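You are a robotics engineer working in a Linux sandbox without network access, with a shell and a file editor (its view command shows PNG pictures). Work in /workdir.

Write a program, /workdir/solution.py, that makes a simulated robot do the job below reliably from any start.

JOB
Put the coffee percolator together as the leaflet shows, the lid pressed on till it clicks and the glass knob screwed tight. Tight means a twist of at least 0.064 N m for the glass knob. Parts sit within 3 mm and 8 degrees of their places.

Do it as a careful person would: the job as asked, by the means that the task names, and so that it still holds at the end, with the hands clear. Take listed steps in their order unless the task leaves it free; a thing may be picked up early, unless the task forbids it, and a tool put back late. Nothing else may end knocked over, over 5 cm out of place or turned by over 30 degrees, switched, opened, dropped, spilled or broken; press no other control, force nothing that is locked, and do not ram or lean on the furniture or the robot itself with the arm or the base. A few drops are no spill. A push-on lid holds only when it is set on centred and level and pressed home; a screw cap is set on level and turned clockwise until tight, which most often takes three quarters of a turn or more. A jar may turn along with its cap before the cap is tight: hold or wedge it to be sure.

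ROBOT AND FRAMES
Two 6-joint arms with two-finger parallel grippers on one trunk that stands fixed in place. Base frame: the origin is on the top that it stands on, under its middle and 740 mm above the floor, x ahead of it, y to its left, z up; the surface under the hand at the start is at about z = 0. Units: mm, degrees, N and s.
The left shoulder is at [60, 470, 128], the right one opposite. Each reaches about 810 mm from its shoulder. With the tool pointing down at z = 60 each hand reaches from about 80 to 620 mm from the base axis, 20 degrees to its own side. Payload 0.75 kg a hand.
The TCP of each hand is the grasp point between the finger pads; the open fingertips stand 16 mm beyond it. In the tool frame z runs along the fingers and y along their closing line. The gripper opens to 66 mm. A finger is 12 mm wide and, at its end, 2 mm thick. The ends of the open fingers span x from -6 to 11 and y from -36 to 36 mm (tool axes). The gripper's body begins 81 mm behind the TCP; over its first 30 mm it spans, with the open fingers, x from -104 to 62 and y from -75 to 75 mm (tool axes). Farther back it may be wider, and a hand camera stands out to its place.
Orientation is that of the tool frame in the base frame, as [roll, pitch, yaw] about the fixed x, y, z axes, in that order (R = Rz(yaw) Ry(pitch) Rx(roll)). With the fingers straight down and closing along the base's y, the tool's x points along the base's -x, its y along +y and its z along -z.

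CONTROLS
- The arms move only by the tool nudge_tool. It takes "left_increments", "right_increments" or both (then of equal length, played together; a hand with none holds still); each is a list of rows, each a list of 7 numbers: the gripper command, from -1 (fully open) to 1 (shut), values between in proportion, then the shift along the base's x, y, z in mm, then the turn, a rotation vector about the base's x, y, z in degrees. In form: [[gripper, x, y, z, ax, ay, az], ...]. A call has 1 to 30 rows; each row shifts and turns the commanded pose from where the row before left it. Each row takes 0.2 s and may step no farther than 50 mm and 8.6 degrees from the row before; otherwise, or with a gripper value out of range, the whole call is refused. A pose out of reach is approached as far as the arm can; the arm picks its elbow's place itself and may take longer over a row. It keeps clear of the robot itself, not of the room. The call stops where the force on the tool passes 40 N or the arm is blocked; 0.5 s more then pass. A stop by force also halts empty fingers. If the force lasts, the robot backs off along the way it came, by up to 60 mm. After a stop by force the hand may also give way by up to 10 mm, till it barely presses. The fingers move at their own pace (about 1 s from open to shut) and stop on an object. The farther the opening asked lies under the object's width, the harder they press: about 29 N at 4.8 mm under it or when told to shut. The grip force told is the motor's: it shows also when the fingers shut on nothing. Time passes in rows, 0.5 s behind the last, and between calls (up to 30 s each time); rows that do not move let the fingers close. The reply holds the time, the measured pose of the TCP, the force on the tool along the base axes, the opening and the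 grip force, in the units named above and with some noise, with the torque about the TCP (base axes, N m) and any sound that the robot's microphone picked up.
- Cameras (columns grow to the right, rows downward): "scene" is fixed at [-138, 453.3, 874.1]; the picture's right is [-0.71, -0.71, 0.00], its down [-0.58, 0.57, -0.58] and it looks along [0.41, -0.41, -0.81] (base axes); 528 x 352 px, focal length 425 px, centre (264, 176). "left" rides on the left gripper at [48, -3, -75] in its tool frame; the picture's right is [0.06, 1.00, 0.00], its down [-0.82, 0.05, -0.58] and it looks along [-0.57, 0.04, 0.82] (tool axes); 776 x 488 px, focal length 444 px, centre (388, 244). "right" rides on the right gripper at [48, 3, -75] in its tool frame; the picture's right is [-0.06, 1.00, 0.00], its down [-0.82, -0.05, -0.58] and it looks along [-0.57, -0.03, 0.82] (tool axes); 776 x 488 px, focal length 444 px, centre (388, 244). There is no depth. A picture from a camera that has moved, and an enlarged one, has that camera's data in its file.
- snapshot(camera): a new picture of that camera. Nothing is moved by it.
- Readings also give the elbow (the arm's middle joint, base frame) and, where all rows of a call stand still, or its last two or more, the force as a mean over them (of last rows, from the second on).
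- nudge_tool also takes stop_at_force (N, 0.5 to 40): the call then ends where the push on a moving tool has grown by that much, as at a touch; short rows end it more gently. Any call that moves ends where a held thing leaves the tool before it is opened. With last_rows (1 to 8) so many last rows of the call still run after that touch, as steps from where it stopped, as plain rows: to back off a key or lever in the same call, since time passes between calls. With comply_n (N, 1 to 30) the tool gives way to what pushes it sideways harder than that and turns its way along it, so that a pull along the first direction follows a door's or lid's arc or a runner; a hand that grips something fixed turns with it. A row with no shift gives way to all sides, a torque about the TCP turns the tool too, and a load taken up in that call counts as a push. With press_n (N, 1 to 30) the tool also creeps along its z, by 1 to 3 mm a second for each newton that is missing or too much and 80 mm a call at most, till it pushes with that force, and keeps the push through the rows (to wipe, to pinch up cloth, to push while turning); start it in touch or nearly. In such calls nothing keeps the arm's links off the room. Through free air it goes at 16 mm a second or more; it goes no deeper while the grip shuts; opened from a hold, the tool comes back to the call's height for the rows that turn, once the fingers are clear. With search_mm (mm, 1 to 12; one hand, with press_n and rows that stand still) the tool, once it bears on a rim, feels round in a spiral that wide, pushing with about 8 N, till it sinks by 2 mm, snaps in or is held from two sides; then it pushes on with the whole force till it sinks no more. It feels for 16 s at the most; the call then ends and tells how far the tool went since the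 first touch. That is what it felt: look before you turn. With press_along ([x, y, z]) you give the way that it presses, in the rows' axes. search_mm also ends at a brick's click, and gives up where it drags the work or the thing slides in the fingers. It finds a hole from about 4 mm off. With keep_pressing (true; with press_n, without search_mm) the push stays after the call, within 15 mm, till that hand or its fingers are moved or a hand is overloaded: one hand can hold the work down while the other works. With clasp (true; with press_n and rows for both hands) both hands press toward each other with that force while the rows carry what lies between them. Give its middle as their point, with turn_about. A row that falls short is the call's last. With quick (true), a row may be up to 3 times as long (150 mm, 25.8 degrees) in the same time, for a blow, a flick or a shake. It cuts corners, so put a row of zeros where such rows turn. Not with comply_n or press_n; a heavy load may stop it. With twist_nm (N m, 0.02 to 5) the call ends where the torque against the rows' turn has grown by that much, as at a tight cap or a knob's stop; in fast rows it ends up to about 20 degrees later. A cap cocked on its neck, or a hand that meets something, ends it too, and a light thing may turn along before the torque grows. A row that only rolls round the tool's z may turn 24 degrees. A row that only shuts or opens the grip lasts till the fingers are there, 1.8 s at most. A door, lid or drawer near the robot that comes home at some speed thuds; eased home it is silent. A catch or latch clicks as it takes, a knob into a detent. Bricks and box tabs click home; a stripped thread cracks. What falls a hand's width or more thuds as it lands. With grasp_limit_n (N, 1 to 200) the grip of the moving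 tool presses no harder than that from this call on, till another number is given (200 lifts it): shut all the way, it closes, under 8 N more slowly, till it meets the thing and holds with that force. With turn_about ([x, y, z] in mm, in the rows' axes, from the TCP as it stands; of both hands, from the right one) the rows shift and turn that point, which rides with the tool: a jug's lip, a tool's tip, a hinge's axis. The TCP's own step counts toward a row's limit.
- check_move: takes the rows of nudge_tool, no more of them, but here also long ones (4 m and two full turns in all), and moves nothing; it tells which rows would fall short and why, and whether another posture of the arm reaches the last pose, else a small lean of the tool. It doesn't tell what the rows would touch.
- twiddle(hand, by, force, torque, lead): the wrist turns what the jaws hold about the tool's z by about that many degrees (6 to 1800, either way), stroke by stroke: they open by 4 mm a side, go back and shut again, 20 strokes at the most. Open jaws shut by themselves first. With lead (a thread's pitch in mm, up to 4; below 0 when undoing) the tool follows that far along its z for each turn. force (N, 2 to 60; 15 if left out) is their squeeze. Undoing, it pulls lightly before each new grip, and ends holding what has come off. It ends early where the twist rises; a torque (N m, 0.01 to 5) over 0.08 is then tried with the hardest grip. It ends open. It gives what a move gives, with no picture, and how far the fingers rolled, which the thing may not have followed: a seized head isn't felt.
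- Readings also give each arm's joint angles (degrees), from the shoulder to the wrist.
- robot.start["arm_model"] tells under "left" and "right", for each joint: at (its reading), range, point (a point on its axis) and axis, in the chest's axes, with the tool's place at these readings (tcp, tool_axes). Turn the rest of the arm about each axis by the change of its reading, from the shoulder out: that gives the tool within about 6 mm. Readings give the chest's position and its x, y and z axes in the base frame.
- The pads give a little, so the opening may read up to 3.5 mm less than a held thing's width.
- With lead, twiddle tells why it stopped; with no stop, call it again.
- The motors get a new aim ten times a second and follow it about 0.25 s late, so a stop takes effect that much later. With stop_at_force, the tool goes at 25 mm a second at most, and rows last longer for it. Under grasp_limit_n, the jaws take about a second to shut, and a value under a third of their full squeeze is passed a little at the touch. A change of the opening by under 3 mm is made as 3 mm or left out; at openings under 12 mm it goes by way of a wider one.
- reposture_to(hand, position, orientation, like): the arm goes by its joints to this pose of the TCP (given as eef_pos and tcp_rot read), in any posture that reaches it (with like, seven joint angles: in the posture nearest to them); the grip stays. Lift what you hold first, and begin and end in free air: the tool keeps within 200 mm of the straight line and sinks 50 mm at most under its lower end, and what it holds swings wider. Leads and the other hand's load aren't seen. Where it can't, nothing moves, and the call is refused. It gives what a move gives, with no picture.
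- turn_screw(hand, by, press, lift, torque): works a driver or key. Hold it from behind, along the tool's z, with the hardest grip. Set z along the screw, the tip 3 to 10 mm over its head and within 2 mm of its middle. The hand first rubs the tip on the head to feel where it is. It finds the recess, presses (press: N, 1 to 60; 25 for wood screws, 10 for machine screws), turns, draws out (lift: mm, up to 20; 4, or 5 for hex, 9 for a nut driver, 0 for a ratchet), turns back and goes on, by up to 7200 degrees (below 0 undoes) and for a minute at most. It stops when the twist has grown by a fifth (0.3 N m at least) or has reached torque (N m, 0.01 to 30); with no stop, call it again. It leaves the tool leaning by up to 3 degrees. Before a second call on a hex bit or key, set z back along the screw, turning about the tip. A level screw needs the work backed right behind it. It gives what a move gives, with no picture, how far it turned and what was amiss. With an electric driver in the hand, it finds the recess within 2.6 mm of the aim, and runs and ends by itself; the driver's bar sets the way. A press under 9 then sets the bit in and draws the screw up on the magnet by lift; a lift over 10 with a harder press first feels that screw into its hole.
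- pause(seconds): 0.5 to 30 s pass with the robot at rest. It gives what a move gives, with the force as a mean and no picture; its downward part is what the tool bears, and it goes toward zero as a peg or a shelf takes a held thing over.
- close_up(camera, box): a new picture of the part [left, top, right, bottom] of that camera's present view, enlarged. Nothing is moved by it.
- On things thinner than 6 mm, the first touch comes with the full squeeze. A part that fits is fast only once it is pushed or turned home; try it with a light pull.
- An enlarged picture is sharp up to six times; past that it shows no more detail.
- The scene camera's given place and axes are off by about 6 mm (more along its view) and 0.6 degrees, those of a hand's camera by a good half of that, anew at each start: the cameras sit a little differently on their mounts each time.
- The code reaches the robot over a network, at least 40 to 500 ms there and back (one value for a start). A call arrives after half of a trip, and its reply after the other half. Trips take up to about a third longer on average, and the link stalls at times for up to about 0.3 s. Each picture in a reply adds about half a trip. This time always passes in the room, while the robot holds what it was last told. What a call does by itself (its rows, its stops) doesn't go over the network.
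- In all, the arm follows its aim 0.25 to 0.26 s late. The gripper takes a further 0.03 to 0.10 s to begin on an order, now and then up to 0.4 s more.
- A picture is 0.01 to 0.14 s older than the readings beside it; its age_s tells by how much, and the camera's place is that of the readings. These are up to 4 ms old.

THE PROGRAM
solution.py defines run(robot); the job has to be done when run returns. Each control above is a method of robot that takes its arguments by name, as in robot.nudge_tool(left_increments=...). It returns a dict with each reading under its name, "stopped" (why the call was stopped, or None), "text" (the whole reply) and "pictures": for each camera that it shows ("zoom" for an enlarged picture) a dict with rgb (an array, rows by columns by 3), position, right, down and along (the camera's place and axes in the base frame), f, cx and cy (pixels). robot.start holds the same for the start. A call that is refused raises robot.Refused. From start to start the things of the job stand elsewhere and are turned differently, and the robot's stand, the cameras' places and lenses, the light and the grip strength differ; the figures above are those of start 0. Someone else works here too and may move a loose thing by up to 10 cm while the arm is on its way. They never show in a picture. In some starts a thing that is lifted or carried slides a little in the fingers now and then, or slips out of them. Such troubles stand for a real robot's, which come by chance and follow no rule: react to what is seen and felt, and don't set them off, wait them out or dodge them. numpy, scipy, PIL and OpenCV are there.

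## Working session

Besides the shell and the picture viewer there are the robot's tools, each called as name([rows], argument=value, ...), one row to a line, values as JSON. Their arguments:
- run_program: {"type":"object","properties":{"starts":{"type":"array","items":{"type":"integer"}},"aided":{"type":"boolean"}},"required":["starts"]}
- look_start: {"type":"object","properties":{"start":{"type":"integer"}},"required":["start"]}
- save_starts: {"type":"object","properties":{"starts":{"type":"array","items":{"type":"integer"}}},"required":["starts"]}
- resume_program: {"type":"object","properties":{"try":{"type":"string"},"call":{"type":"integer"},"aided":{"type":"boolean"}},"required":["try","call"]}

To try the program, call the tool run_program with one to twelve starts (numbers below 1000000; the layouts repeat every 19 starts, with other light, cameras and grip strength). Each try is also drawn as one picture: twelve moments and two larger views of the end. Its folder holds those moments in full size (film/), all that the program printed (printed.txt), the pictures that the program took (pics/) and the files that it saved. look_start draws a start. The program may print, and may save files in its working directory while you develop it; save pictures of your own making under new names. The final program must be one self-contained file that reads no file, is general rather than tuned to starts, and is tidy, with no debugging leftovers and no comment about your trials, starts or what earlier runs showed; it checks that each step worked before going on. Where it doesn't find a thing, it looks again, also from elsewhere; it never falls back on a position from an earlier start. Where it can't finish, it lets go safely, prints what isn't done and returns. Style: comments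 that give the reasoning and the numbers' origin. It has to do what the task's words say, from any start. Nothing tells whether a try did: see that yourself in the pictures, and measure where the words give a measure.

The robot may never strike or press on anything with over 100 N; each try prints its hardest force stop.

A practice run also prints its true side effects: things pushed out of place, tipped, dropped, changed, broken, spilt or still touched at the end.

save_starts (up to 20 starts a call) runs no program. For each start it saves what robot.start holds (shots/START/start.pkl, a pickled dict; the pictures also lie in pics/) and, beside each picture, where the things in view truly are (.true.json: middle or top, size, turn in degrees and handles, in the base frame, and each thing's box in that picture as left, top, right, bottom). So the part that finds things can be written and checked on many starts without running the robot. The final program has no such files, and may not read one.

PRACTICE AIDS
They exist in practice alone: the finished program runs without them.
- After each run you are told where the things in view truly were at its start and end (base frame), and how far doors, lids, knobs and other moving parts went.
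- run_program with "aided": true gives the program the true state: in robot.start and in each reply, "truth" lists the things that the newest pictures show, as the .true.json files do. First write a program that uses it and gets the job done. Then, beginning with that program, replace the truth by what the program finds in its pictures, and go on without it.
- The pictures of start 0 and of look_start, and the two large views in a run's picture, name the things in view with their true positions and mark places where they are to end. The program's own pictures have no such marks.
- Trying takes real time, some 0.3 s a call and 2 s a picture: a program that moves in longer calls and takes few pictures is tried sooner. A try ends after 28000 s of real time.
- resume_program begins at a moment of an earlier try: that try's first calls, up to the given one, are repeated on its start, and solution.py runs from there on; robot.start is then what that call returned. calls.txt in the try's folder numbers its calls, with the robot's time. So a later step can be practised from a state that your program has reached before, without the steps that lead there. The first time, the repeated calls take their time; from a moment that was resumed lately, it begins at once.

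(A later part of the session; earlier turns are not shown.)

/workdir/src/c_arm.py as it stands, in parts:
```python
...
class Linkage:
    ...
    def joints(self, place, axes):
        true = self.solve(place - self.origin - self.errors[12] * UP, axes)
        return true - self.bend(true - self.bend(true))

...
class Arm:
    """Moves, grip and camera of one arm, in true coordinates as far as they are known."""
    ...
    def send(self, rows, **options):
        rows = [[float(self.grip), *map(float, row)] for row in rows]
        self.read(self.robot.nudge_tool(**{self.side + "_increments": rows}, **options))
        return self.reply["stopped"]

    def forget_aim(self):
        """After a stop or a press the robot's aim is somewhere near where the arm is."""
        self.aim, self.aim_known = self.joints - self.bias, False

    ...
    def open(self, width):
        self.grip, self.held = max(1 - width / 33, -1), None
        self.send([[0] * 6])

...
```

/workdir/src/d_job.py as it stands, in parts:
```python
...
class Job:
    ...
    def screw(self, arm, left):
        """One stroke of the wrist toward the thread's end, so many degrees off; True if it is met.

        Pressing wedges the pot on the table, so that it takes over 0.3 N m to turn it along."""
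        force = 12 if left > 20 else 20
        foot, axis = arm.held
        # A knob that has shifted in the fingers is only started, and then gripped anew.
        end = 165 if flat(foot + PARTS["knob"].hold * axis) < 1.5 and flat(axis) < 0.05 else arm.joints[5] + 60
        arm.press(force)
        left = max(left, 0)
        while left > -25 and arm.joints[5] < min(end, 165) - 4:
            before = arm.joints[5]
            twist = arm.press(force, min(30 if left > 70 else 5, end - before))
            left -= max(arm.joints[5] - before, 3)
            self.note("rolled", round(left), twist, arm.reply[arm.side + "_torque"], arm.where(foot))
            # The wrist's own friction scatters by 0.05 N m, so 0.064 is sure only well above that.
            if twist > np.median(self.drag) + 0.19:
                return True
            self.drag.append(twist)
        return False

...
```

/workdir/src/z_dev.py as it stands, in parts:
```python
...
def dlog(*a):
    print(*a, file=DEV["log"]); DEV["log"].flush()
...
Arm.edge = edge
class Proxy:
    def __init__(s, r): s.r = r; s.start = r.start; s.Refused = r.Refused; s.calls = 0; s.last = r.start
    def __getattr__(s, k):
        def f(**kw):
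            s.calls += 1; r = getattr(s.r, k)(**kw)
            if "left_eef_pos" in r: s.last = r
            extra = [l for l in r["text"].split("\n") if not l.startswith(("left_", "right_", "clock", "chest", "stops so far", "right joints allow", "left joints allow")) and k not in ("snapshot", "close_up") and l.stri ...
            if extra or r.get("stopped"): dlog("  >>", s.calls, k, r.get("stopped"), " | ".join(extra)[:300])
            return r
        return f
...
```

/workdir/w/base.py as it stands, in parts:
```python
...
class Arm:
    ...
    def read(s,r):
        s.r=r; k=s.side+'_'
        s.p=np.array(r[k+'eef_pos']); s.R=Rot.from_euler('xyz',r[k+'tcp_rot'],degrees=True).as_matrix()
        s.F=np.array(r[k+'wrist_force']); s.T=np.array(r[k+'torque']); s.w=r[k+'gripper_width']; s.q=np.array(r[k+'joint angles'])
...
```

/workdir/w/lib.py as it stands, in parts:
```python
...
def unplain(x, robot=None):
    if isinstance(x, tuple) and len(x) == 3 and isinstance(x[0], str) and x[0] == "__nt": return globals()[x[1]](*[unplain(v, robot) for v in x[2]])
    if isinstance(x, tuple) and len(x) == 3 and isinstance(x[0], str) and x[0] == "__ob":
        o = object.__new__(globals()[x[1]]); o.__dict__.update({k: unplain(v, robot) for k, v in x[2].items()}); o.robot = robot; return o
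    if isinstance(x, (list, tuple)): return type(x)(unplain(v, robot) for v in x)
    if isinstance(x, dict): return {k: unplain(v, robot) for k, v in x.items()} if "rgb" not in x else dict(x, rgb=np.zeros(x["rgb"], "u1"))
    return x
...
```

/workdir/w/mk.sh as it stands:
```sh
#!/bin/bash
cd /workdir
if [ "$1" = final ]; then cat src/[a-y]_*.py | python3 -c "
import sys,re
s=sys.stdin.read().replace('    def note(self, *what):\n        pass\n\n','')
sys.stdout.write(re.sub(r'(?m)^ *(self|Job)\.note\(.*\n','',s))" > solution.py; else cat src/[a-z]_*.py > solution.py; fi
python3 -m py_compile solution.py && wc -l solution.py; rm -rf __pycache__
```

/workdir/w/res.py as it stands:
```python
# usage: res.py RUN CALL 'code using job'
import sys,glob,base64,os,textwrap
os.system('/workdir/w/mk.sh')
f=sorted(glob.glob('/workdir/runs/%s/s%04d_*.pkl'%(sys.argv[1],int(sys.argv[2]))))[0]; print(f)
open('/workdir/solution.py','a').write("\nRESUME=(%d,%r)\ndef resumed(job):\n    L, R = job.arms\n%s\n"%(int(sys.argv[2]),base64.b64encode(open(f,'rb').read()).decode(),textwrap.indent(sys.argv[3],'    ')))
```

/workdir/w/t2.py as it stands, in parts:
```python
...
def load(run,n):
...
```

View /workdir/w/a.png

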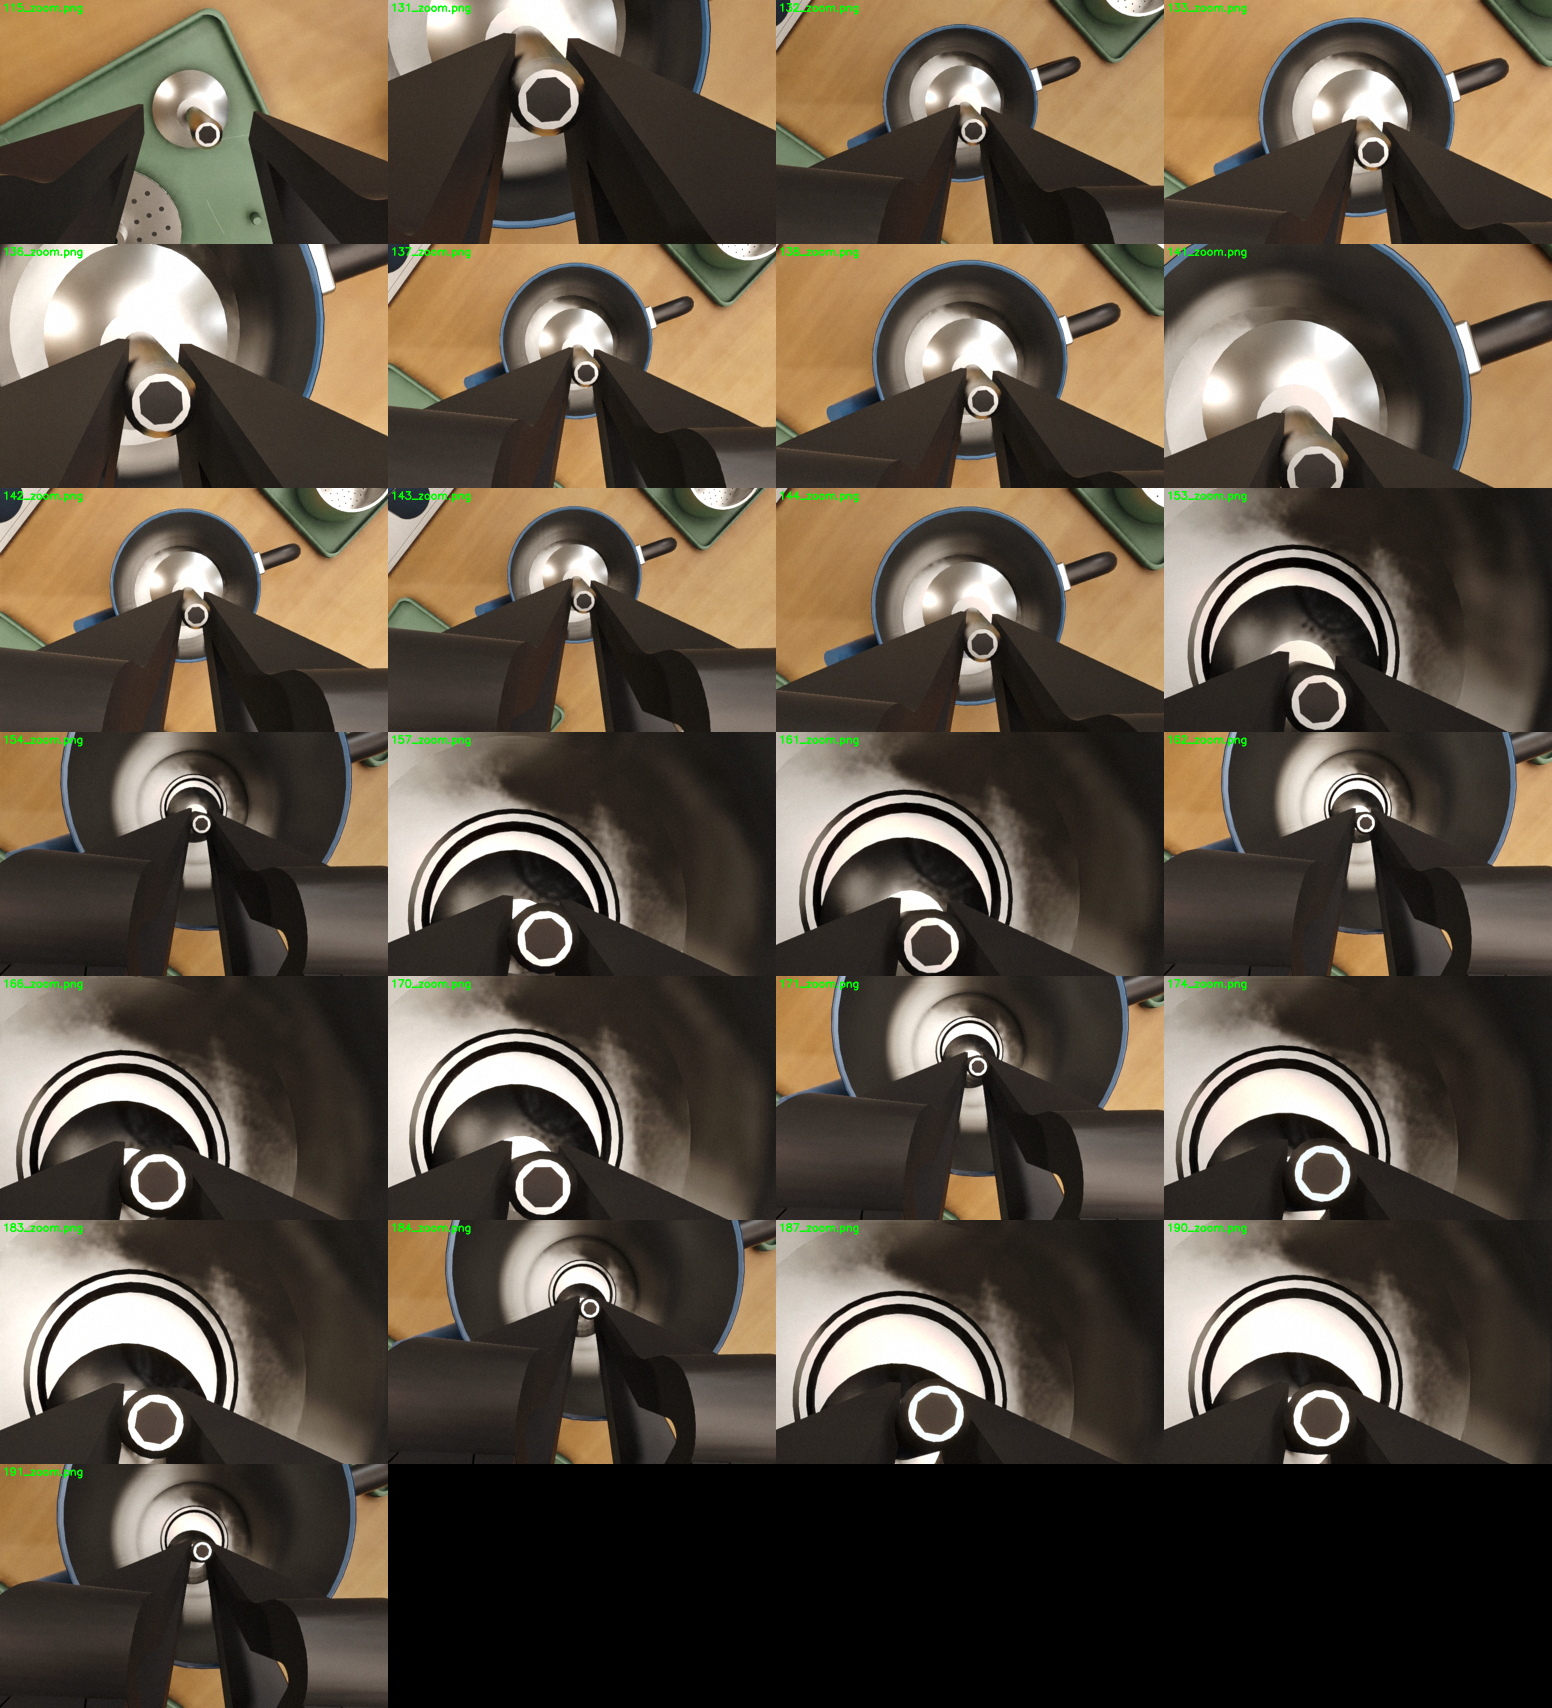

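```bash
cd /workdir; cp -r src src_v8; python3 - <<'E'
p='src/d_job.py'; s=open(p).read()
s=s.replace('''            if twist > np.median(self.drag) + 0.19:
''','''            # After the robot's own stop at 0.3 N m the hand eases off, and the reading with it.
            if twist > np.median(self.drag) + 0.19 or "torque" in (arm.reply["stopped"] or ""):
''')
open(p,'w').write(s)
p='src/z_dev.py'; s=open(p).read()
s=s.replace("class Proxy:",'''_follow = Arm.follow
def follow(self, path, *a, **k):
    _follow(self, path, *a, **k)
    if self.joints[2] < 45: dlog("        edge: follow want", path[-1], "miss", self.joints - path[-1], "aim-", self.aim - path[-1], "band", self.band[1:3], self.aim_known, "J", self.reply[self.side + "_joint angles"])
Arm.follow = follow
class Proxy:''')
open(p,'w').write(s)
E
w/mk.sh
```

```text
1632 solution.py
```

run_program(starts=[66,72,74])

```text
start 66: the program ran to its end; ended at 773 s after 438 calls; force stops 0; side effects: none; picture: runs/043_start66/film.png
truly, at the start (base frame, mm): percolator pot middle [170.0, 14.0, 68.0], turned -102.0 degrees; pump stem middle [348.0, 209.0, 73.0], turned -86.0 degrees; coil spring middle [300.0, 182.0, 13.0], turned -19.0 degrees; coffee basket middle [169.0, -204.0, 26.0], turned -88.0 degrees; mesh filter middle [192.0, 209.0, 13.0], turned 90.0 degrees; water spreader middle [292.0, 293.0, 15.0], turned -86.0 degrees; percolator lid middle [305.0, -231.0, 21.0], turned -88.0 degrees; glass knob middle [204.0, -306.0, 21.0], turned -61.0 degrees; pump tray middle [260.0, 253.0, 7.0], turned -86.0 degrees; percolator leaflet middle [530.0, 35.0, 133.0], turned -86.0 degrees; basket tray middle [243.0, -233.0, 6.0], turned -88.0 degrees
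truly, at the end (base frame, mm): percolator pot middle [167.0, 16.0, 68.0], turned -107.0 degrees; coffee basket middle [169.0, 22.0, 93.0], turned 170.0 degrees; water spreader middle [169.0, 22.0, 119.0], turned 94.0 degrees; percolator lid middle [169.0, 23.0, 143.0], turned -177.0 degrees; glass knob middle [169.0, 23.0, 169.0], turned -12.0 degrees; basket tray middle [243.0, -233.0, 6.0], turned -88.0 degrees; pump tray middle [260.0, 253.0, 7.0], turned -86.0 degrees
The percolator is put together, the lid clicked home and the knob tight.

start 72: the program ran to its end; ended at 821 s after 452 calls; force stops 0; side effects: none; picture: runs/043_start72/film.png
truly, at the start (base frame, mm): percolator pot middle [281.0, -35.0, 68.0], turned -119.0 degrees; pump stem middle [381.0, 167.0, 73.0], turned -87.0 degrees; coffee basket middle [238.0, -237.0, 26.0], turned -91.0 degrees; mesh filter middle [218.0, 241.0, 13.0], turned -87.0 degrees; water spreader middle [327.0, 253.0, 15.0], turned -87.0 degrees; percolator lid middle [372.0, -271.0, 21.0], turned -91.0 degrees; glass knob middle [378.0, -382.0, 18.0], turned -156.0 degrees; pump tray middle [294.0, 213.0, 7.0], turned -87.0 degrees; basket tray middle [310.0, -270.0, 6.0], turned -91.0 degrees; percolator leaflet middle [562.0, -78.0, 133.0], turned -89.0 degrees
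truly, at the end (base frame, mm): percolator pot middle [284.0, -34.0, 68.0], turned -121.0 degrees; pump stem middle [287.0, -28.0, 72.0], turned -111.0 degrees; coffee basket middle [287.0, -28.0, 93.0], turned 173.0 degrees; water spreader middle [288.0, -28.0, 119.0], turned 147.0 degrees; percolator lid middle [287.0, -28.0, 143.0], turned -62.0 degrees; glass knob middle [287.0, -28.0, 169.0], turned 32.0 degrees; pump tray middle [294.0, 213.0, 7.0], turned -87.0 degrees; basket tray middle [310.0, -270.0, 6.0], turned -91.0 degrees
The percolator is put together, the lid clicked home and the knob tight.

start 74: the program ran to its end; ended at 924 s after 488 calls; force stops 0; side effects: none; picture: runs/043_start74/film.png
truly, at the start (base frame, mm): percolator pot middle [255.0, 7.0, 68.0], turned -55.0 degrees; pump stem middle [333.0, 214.0, 73.0], turned -98.0 degrees; coil spring middle [159.0, 247.0, 13.0], turned -35.0 degrees; coffee basket middle [189.0, -199.0, 26.0], turned -90.0 degrees; mesh filter middle [187.0, 318.0, 13.0], turned -98.0 degrees; water spreader middle [296.0, 308.0, 15.0], turned -98.0 degrees; percolator lid middle [324.0, -233.0, 21.0], turned -90.0 degrees; glass knob middle [179.0, -306.0, 21.0], turned -162.0 degrees; pump tray middle [256.0, 276.0, 7.0], turned -98.0 degrees; percolator leaflet middle [529.0, -25.0, 133.0], turned -86.0 degrees; basket tray middle [262.0, -232.0, 6.0], turned -90.0 degrees
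truly, at the end (base frame, mm): percolator pot middle [256.0, 10.0, 68.0], turned -56.0 degrees; pump stem middle [253.0, 15.0, 72.0], turned -125.0 degrees; coffee basket middle [252.0, 15.0, 93.0], turned 168.0 degrees; mesh filter middle [252.0, 15.0, 83.0], turned 5.0 degrees; water spreader middle [253.0, 15.0, 119.0], turned 1.0 degrees; percolator lid middle [252.0, 16.0, 143.0], turned -64.0 degrees; glass knob middle [252.0, 16.0, 169.0], turned -124.0 degrees; basket tray middle [262.0, -232.0, 6.0], turned -90.0 degrees; pump tray middle [256.0, 276.0, 7.0], turned -98.0 degrees
With the spreader: the spreader is not where it was.
The percolator is put together, the lid clicked home and the knob tight.
```

```bash
cd /workdir; w/mk.sh final
```

```text
1496 solution.py
```

```bash
cd /workdir; sed -n '/== put knob/,/== fasten knob/p' runs/043_start74/log.txt | grep -v " pic " | sed 's/  */ /g' | cut -c1-235; ls runs/043_start74/*knob.pkl; cat > w/hunt.txt <<'E'
R.read(job.robot.pause(seconds=0.5)); R.grip = 1; R.forget_aim(); print(R.reply["text"][-700:]); print("bias", R.bias, "band", R.band)
q0 = R.joints.copy(); print(q0, R.reply["right_joint angles"])
for d in ([0,0,0], [0,0,0], [0,0,-2], [0,0,-2], [0,0,2], [0,0,2], [0,-2,0], [0,-2,0], [0,2,0], [0,2,0], [0,2,0], [0,2,0]):
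    R.send([[*d, 0, 0, 0]]); print(d, R.joints - q0, R.reply["right_eef_pos"], R.reply["right_wrist_force"], [l for l in R.reply["text"].split("\n") if not l.startswith(("left", "right_", "clock", "chest", "stops"))])
E
python3 w/res.py 043_start74 $(ls runs/043_start74/*fasten_knob.pkl | head -1 | sed 's/.*\/s0*\([0-9]*\)_.*/\1/') "$(cat w/hunt.txt)"
```

```text
== put knob call 408 t 675.6 778.4 cpu 65
 edge: follow want [ 70.17 38.86 35.45 -5.78 105.07 -162.92] miss [-0.37 2.59 -3.47 -0.27 1.74 -0.55] aim- [-0.61 -0.01 1.03 0.83 -3.15 -1.01] band [0.3 0.42] True J [69.8, 41.4, 0.0, 32.0, -6.0, 106.8, -163.5]
 edge: follow want [ 70.17 39.64 35.61 -5.76 105.13 -162.92] miss [-0.28 0.88 0.13 0.3 -0.23 -0.02] aim- [-0.25 -3.04 5.22 1.08 -4.98 0.04] band [0.63 0.36] True J [69.9, 40.5, 0.0, 35.9, -5.5, 104.8, -163.0]
 edge: follow want [ 69.89 39.57 35.74 -5.11 105.03 -162.94] miss [ 0.03 0.01 0.26 -0.16 -0.13 0.07] aim- [-0.39 -3.8 4.74 0.93 -4.73 -0.21] band [0.63 0.23] True J [69.9, 39.6, 0.0, 36.0, -5.3, 104.8, -162.9]
 edge [1, 3, 4] [-1.7 -0.6 8.82] -> [-0.31 0.28 1.46] dq [ 0.03 -0.95 0.26 0.2 -0.01 0.07]
 sight knob (array([247.8 , 22.46, 170.13]), array([-0.05, 0.7 , 0.59]), array([-1.22, -0.64]), 0.98) pad [249.29 24.23 189.25] w 31.9
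 knob line [247.3 21.84 0.81] [ 0.5 0.63 -1.69]
 edge: follow want [ 69.96 39.91 36.01 -5.17 105.08 -162.82] miss [-0. -0.5 0.52 0.1 -0.6 -0.03] aim- [-0.39 -2.54 4.56 0.99 -4.73 -0.21] band [0.74 0.2 ] True J [70.0, 39.4, 0.0, 36.5, -5.1, 104.5, -162.9]
 edge [1, 3, 4] [-0.5 -0.63 -4.31] -> [ 0.14 -0.78 -1.95] dq [-0. -0.03 0.52 0.17 -0.33 -0.03]
 sight knob (array([247.15, 22.61, 167.63]), array([-0.01, -0. , -0.14]), array([-0.99, -0.53]), 0.96) pad [248.71 24.42 186.78] w 31.9
 knob line [247.44 21.78 0.78] [-0.29 0.84 1.85]
 edge: follow want [ 69.95 40.48 36.56 -5.21 104.78 -162.85] miss [-0.04 -0.23 0.2 0.04 -0.08 -0.08] aim- [-0.39 -2.3 4.41 0.8 -4.5 -0.21] band [0.77 0.2 ] True J [69.9, 40.2, 0.0, 36.8, -5.2, 104.6, -162.9]
 edge [1, 3, 4] [ 0.29 -0.84 -9.85] -> [-0.07 0.38 -1.09] dq [-0.04 0.85 0.2 -0.11 0.25 -0.08]
 knob entered [ 0.07 -0.38 1.09] [-1.7, -6.1, -0.8]
 sight knob (array([247.39, 21.58, 158.58]), array([-0.12, 0.19, -0.28]), array([ 0. , -0.19]), 0.94) pad [249.19 23.62 177.97] w 31.9
 knob miss [ 0.11 -0.05 0.74]
== fasten knob call 424 t 675.6 807.1 cpu 66
runs/043_start74/s0390_pick_knob.pkl
runs/043_start74/s0408_put_knob.pkl
runs/043_start74/s0424_fasten_knob.pkl
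runs/043_start74/s0440_inspect_knob.pkl
runs/043_start74/s0460_fasten_knob.pkl
runs/043_start74/s0483_inspect_knob.pkl
1632 solution.py
/workdir/runs/043_start74/s0424_fasten_knob.pkl
```

resume_program(try="041_start74", call=478)

```text
start 74: the program ran to its end; ended at 891 s after 13 calls; force stops 0; side effects: perc knob is still touched; picture: runs/044_start74/film.png
truly, at the start (base frame, mm): percolator pot middle [255.0, 7.0, 68.0], turned -55.0 degrees; pump stem middle [333.0, 214.0, 73.0], turned -98.0 degrees; coil spring middle [159.0, 247.0, 13.0], turned -35.0 degrees; coffee basket middle [189.0, -199.0, 26.0], turned -90.0 degrees; mesh filter middle [187.0, 318.0, 13.0], turned -98.0 degrees; water spreader middle [296.0, 308.0, 15.0], turned -98.0 degrees; percolator lid middle [324.0, -233.0, 21.0], turned -90.0 degrees; glass knob middle [179.0, -306.0, 21.0], turned -162.0 degrees; pump tray middle [256.0, 276.0, 7.0], turned -98.0 degrees; percolator leaflet middle [529.0, -25.0, 133.0], turned -86.0 degrees; basket tray middle [262.0, -232.0, 6.0], turned -90.0 degrees
truly, at the end (base frame, mm): percolator pot middle [257.0, 10.0, 68.0], turned -54.0 degrees; pump stem middle [253.0, 14.0, 72.0], turned 121.0 degrees; water spreader middle [253.0, 14.0, 119.0], turned 108.0 degrees; percolator lid middle [253.0, 15.0, 143.0], turned -62.0 degrees; glass knob middle [254.0, 19.0, 195.0], turned 57.0 degrees; pump tray middle [256.0, 275.0, 7.0], turned -98.0 degrees; percolator leaflet middle [529.0, -25.0, 133.0], turned -86.0 degrees; basket tray middle [262.0, -232.0, 6.0], turned -90.0 degrees
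0, 104.9, 11.4, 97.6, 66.7]
left_elbow: [45.1, 504.0, 432.0]
right_eef_pos: [256.0, 17.6, 211.2]
right_tcp_rot: [175.4, -3.0, 51.7]
right_wrist_force: [-1.9, -5.4, -1.9]
right_mean force: [-1.97, -5.26, -2.65]
right_torque: [0.04, -0.03, -0.02]
right_gripper_width: 30.6
right_grip_force: 24.4
right_joint angles: [70.1, 38.1, 0.0, 35.9, -5.5, 104.5, -163.0]
right_elbow: [138.8, -252.0, 326.9]
chest position: [-0.2, -0.1, 128.0]
chest axes: [[1.0, 0.0, 0.0], [0.0, 1.0, 0.0], [0.0, 0.0, 1.0]]
bias [ 0.39  2.99 -4.41 -0.87  4.56  0.21] band [0.28 0.77 0.2  0.08 0.08 0.27]
[  70.12   38.09   35.91   -5.49  104.54 -162.91] [70.1, 38.1, 0.0, 35.9, -5.5, 104.5, -163.0]
[0, 0, 0] [0. 0. 0. 0. 0. 0.] [256.0, 17.6, 211.2] [-2.1, -5.1, -2.6] ["right joints allow a turn about the tool's z of: [330.0, -10.0]"]
[0, 0, 0] [0. 0. 0. 0. 0. 0.] [256.0, 17.6, 211.2] [-2.2, -5.3, -2.6] ["right joints allow a turn about the tool's z of: [330.0, -10.0]"]
[0, 0, -2] [ 0.01 -0.01  0.02 -0.03 -0.1   0.01] [256.1, 17.9, 211.2] [-1.5, -2.7, -1.9] ["right joints allow a turn about the tool's z of: [330.0, -10.0]"]
[0, 0, -2] [-0.03 -0.14  0.24  0.05 -0.65 -0.07] [256.7, 19.0, 211.3] [1.4, 1.5, 1.5] ["right joints allow a turn about the tool's z of: [330.0, -10.0]"]
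[0, 0, 2] [-0.01 -0.14  0.27 -0.02 -0.54 -0.07] [256.6, 18.6, 211.2] [0.7, -0.7, 0.2] ["right joints allow a turn about the tool's z of: [330.0, -10.0]"]
[0, 0, 2] [-0.01  0.37 -0.78 -0.01  0.41 -0.05] [256.3, 18.2, 211.8] [-3.4, -7.5, -3.1] ["right joints allow a turn about the tool's z of: [330.0, -10.0]"]
[0, -2, 0] [-0.    0.4  -0.82 -0.01  0.42 -0.05] [256.3, 18.3, 211.7] [-0.5, 0.1, 0.3] ["right joints allow a turn about the tool's z of: [330.0, -10.0]"]
[0, -2, 0] [-0.04  0.09  1.26  0.02 -0.72 -0.05] [256.3, 17.5, 204.0] [2.8, 8.5, 2.7] ["right joints allow a turn about the tool's z of: [330.0, -10.0]"]
[0, 2, 0] [-0.04  0.37  0.56 -0.03 -0.09 -0.12] [256.3, 17.1, 205.0] [-1.0, -4.4, -2.9] ["right joints allow a turn about the tool's z of: [330.0, -10.0]"]
[0, 2, 0] [-0.02  0.35 -0.44 -0.04  0.3  -0.06] [256.4, 17.8, 210.2] [-2.9, -8.2, -3.7] ["right joints allow a turn about the tool's z of: [330.0, -10.0]"]
[0, 2, 0] [-0.01  1.07 -2.02 -0.1   1.08 -0.03] [256.9, 19.2, 211.6] [-2.6, -8.9, -3.3] ["right joints allow a turn about the tool's z of: [330.0, -10.0]"]
[0, 2, 0] [-0.02  2.35 -4.62 -0.14  2.4  -0.07] [257.7, 21.2, 212.9] [-3.4, -7.4, -3.1] ["right joints allow a turn about the tool's z of: [330.0, -10.0]"]
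```

```bash
cd /workdir; w/mk.sh final
```

```text
1496 solution.py
```

```bash
cd /workdir; cat > w/t42.py <<'E'
exec(open('/workdir/w/lib.py').read())
for d in sorted(glob.glob('runs/025_*')+glob.glob('runs/040_*')+glob.glob('runs/043_*')):
    o=d[5:].ljust(12)
    for nm,side in (('fasten_stem',0),('fasten_spreader',0),('put_basket',1),('fasten_basket',1),('fasten_lid',1),('pick_knob',1),('put_knob',1),('fasten_knob',1)):
        f=sorted(glob.glob(d+'/s*_%s.pkl'%nm))
        if f:
            a=unplain(pickle.load(open(f[0],'rb'))).arms[side]; o+=' |%3.0f: %4.1f %4.1f %4.1f'%(a.joints[2],*a.bias[[1,2,4]])
    print(o)
E
python3 w/t42.py
```

```text
025_start31  |103:  1.0 -1.3  2.8 |104:  1.0 -1.2  3.0 |133:  0.0  0.0  0.0 |119:  1.2 -0.8  2.1 | 99:  1.8 -1.3  2.1 |122: -0.1  0.0  0.1 |147: -0.0  0.1  0.5 | 74:  2.3 -2.0  2.4
025_start37  | 66:  1.9 -2.2  3.2 | 79:  1.7 -1.7  2.5 |113: -1.0  0.5  0.3 |110:  0.4 -0.6  2.0 | 91:  1.3 -1.6  3.2 |108: -0.8 -0.3  0.4 |117: -0.0 -0.9  2.0 | 68:  2.1 -2.3  3.4
025_start39  | 81:  1.3 -1.5  3.0 | 88:  1.1 -1.0  3.1 |110: -0.7  0.3  0.4 |106:  0.1 -0.1  1.5 | 87:  0.7 -0.6  1.7 |108: -0.9  0.2  0.3 |133: -2.5 -2.2  5.1 | 64:  0.5 -2.5  3.8
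025_start42  | 75:  1.8 -2.1  3.1 | 81:  1.2 -1.7  3.1 |129: -0.8 -0.6  2.0 | 93:  0.6 -0.6  2.0 | 77:  1.4 -1.8  2.6 |107: -0.3 -1.0  0.8 |129: -1.0 -0.6  1.3 | 50:  3.1 -4.7  4.4
025_start43  | 79:  0.7 -0.9  2.9 | 87:  0.6 -0.7  3.1 |135: -0.3 -1.4  2.3 |117:  0.7 -1.5  3.6 | 98:  1.2 -1.5  3.1 |106: -1.0  0.2  0.0 |134: -1.9  0.4  0.6 | 77:  1.7 -1.8  3.2
025_start44  | 88:  1.1 -0.8  1.6 | 94:  0.9 -0.7  1.8 |107: -1.1  0.7  0.4 | 91:  0.7 -0.6  2.0 | 71:  0.9 -0.9  2.0 |108: -1.0 -0.1 -0.2 |128: -1.7  0.7  0.3 | 37:  3.2 -4.1  4.1
025_start45  | 80:  1.4 -1.2  2.9 | 89:  1.6 -1.8  2.9 |126: -4.3  2.1 -1.3 |110: -1.3  1.2  2.1 | 93:  0.6 -1.0  5.9 |108: -5.1  3.3 -2.0 |119: -2.5  1.6 -2.2 | 70:  1.4 -1.4  5.5
025_start46 
025_start47  | 98:  0.5 -0.6  1.6 |102:  1.0 -1.3  3.1 |105: -1.0  0.6  0.2 | 96:  0.6 -0.6  2.3 | 76:  1.4 -1.8  3.3 |107: -0.8 -0.3  0.4 |125: -1.5  0.2  0.7 | 48:  2.6 -3.5  3.8
025_start48  | 69:  1.6 -1.8  3.4 | 78:  1.5 -1.5  3.2 |111: -0.7  0.3  0.4 |100:  0.6 -0.4  1.8 | 81:  0.8 -0.6  1.8 |108: -0.7 -0.5  0.3 |123: -1.2 -0.0  1.0 | 55:  2.3 -3.1  3.7
025_start49  | 87:  1.1 -1.1  2.3 | 92:  1.1 -1.7  3.3 |119: -1.3  0.3  0.6 |109:  0.3 -0.7  2.1 | 92:  0.7 -0.9  2.2 |108: -1.1  0.3 -0.2 |133: -1.3 -0.2  0.4 | 69:  1.7 -2.3  3.3
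025_start50  | 99:  1.0 -1.1  2.5 |106:  1.0 -1.3  3.1 |133:  0.0  0.2 -0.1 |118:  1.3 -0.8  2.0 | 97:  1.8 -1.4  2.3 |122: -0.5  1.1 -0.7 |147:  0.2  0.6 -0.1 | 75:  2.0 -0.5  1.5
040_start27  | 68:  1.1 -0.3  1.4 | 79:  1.4 -0.9  2.6 |113: -0.9  0.3  0.4 | 98:  0.8 -0.8  2.0 | 81:  1.0 -0.6  2.0 |108: -1.0 -0.0  0.3 |130: -1.5  0.5  0.6 | 46:  2.1 -2.4  3.1
040_start4   | 76:  1.1 -0.8  2.1 | 81:  1.5 -1.7  3.1 |112:  0.2 -1.1  2.1 | 98:  1.0 -1.2  3.4 | 77:  1.0 -1.1  2.1 |107: -1.1 -0.0  0.2 |129: -1.2  0.2  1.0 | 47:  3.0 -3.9  4.3
040_start5   | 78:  1.4 -1.7  3.3 | 89:  1.6 -2.3  4.0 |127: -1.9  0.5  0.4 |117: -0.1 -0.3  2.2 | 98:  1.1 -1.5  3.6 |106: -1.3  0.2  0.2 |134: -2.3  0.6  1.1 | 77:  1.4 -1.3  3.3
040_start7   | 79:  2.0 -2.9  4.2 | 91:  1.7 -2.5  4.0 |124: -1.3  0.6  0.5 |110:  0.1  0.1  1.6 | 91:  0.6 -0.4  2.3 |108: -0.5 -0.5  1.1 |119: -0.9 -0.1  1.5 | 71:  0.9 -1.1  2.1
043_start66  | 98:  1.4 -1.6  3.0 |103:  1.1 -1.3  2.9 |105: -0.9  0.3  0.3 | 97:  0.7 -1.1  2.4 | 77:  1.1 -1.4  2.5 |108: -0.8 -0.5  0.2 |125: -1.5  0.2  0.6 | 48:  3.3 -4.8  4.8
043_start72  | 74:  1.8 -2.6  3.8 | 84:  1.7 -2.5  3.9 |106: -0.9  0.7  0.1 |100:  0.6 -0.9  2.2 | 84:  1.0 -1.3  3.2 |107: -1.1 -0.1  0.5 |111: -0.2 -0.5  1.8 | 59:  1.8 -2.1  3.3
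043_start74  | 90:  1.0 -1.1  2.8 | 97:  0.4 -0.2  2.0 |101: -1.0  0.5  0.5 | 93:  0.4 -0.6  2.3 | 72:  0.8 -1.3  2.5 |108: -1.4  0.0  0.2 |126: -1.9  0.3  1.0 | 37:  3.0 -4.4  4.6
```

```bash
cd /workdir; ls; ls src w | head -120; wc -l solution.py src/*.py; cat w/mk.sh
```

```text
pics
runs
shots
solution.py
src
src_v1
src_v2
src_v3
src_v4
src_v5
src_v6
src_v7
src_v8
start0
w
src:
a_head.py
b_vision.py
c_arm.py
d_job.py
z_dev.py

w:
a.png
arm0.py
b.png
base.py
c.png
cal.pkl
cm.txt
collect.py
drop.py
drop.txt
e1.py
e10.py
e11.py
e12.py
e13.py
e14.py
e15.py
e16.py
e2.py
e3.py
e4.py
e5.py
e6.py
e7.py
e8.py
e9.py
final_036.py
fit0.py
fit1.py
hunt.txt
k1.py
k1.txt
k2.py
k2.txt
kin.py
kin2.py
last.py
lay.txt
lg.sh
lib.py
m.py
m0.png
m1.png
mk.sh
o0.txt
o1.txt
o2.txt
obs.pkl
plot.py
pm.py
pull.txt
res.py
s0.png
s1.png
s2.png
st.py
t1.py
t10.py
t11.py
t12.py
t13.py
t14.py
t15.py
t16.py
t17.py
t18.py
t19.py
t2.py
t20.py
t21.py
t22.py
t3.py
t30.py
t31.py
t32.py
t33.py
t34.py
t35.py
t36.py
t37.py
t38.py
t39.py
t4.py
t40.py
t41.py
t42.py
t5.py
t6.py
t7.py
t8.py
t9.py
topple.py
truth.txt
tw.txt
tw2.txt
z.py
  1496 solution.py
    69 src/a_head.py
   344 src/b_vision.py
   383 src/c_arm.py
   716 src/d_job.py
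   120 src/z_dev.py
  3128 total
#!/bin/bash
cd /workdir
if [ "$1" = final ]; then cat src/[a-y]_*.py | python3 -c "
import sys,re
s=sys.stdin.read().replace('    def note(self, *what):\n        pass\n\n','')
sys.stdout.write(re.sub(r'(?m)^ *(self|Job)\.note\(.*\n','',s))" > solution.py; else cat src/[a-z]_*.py > solution.py; fi
python3 -m py_compile solution.py && wc -l solution.py; rm -rf __pycache__
```

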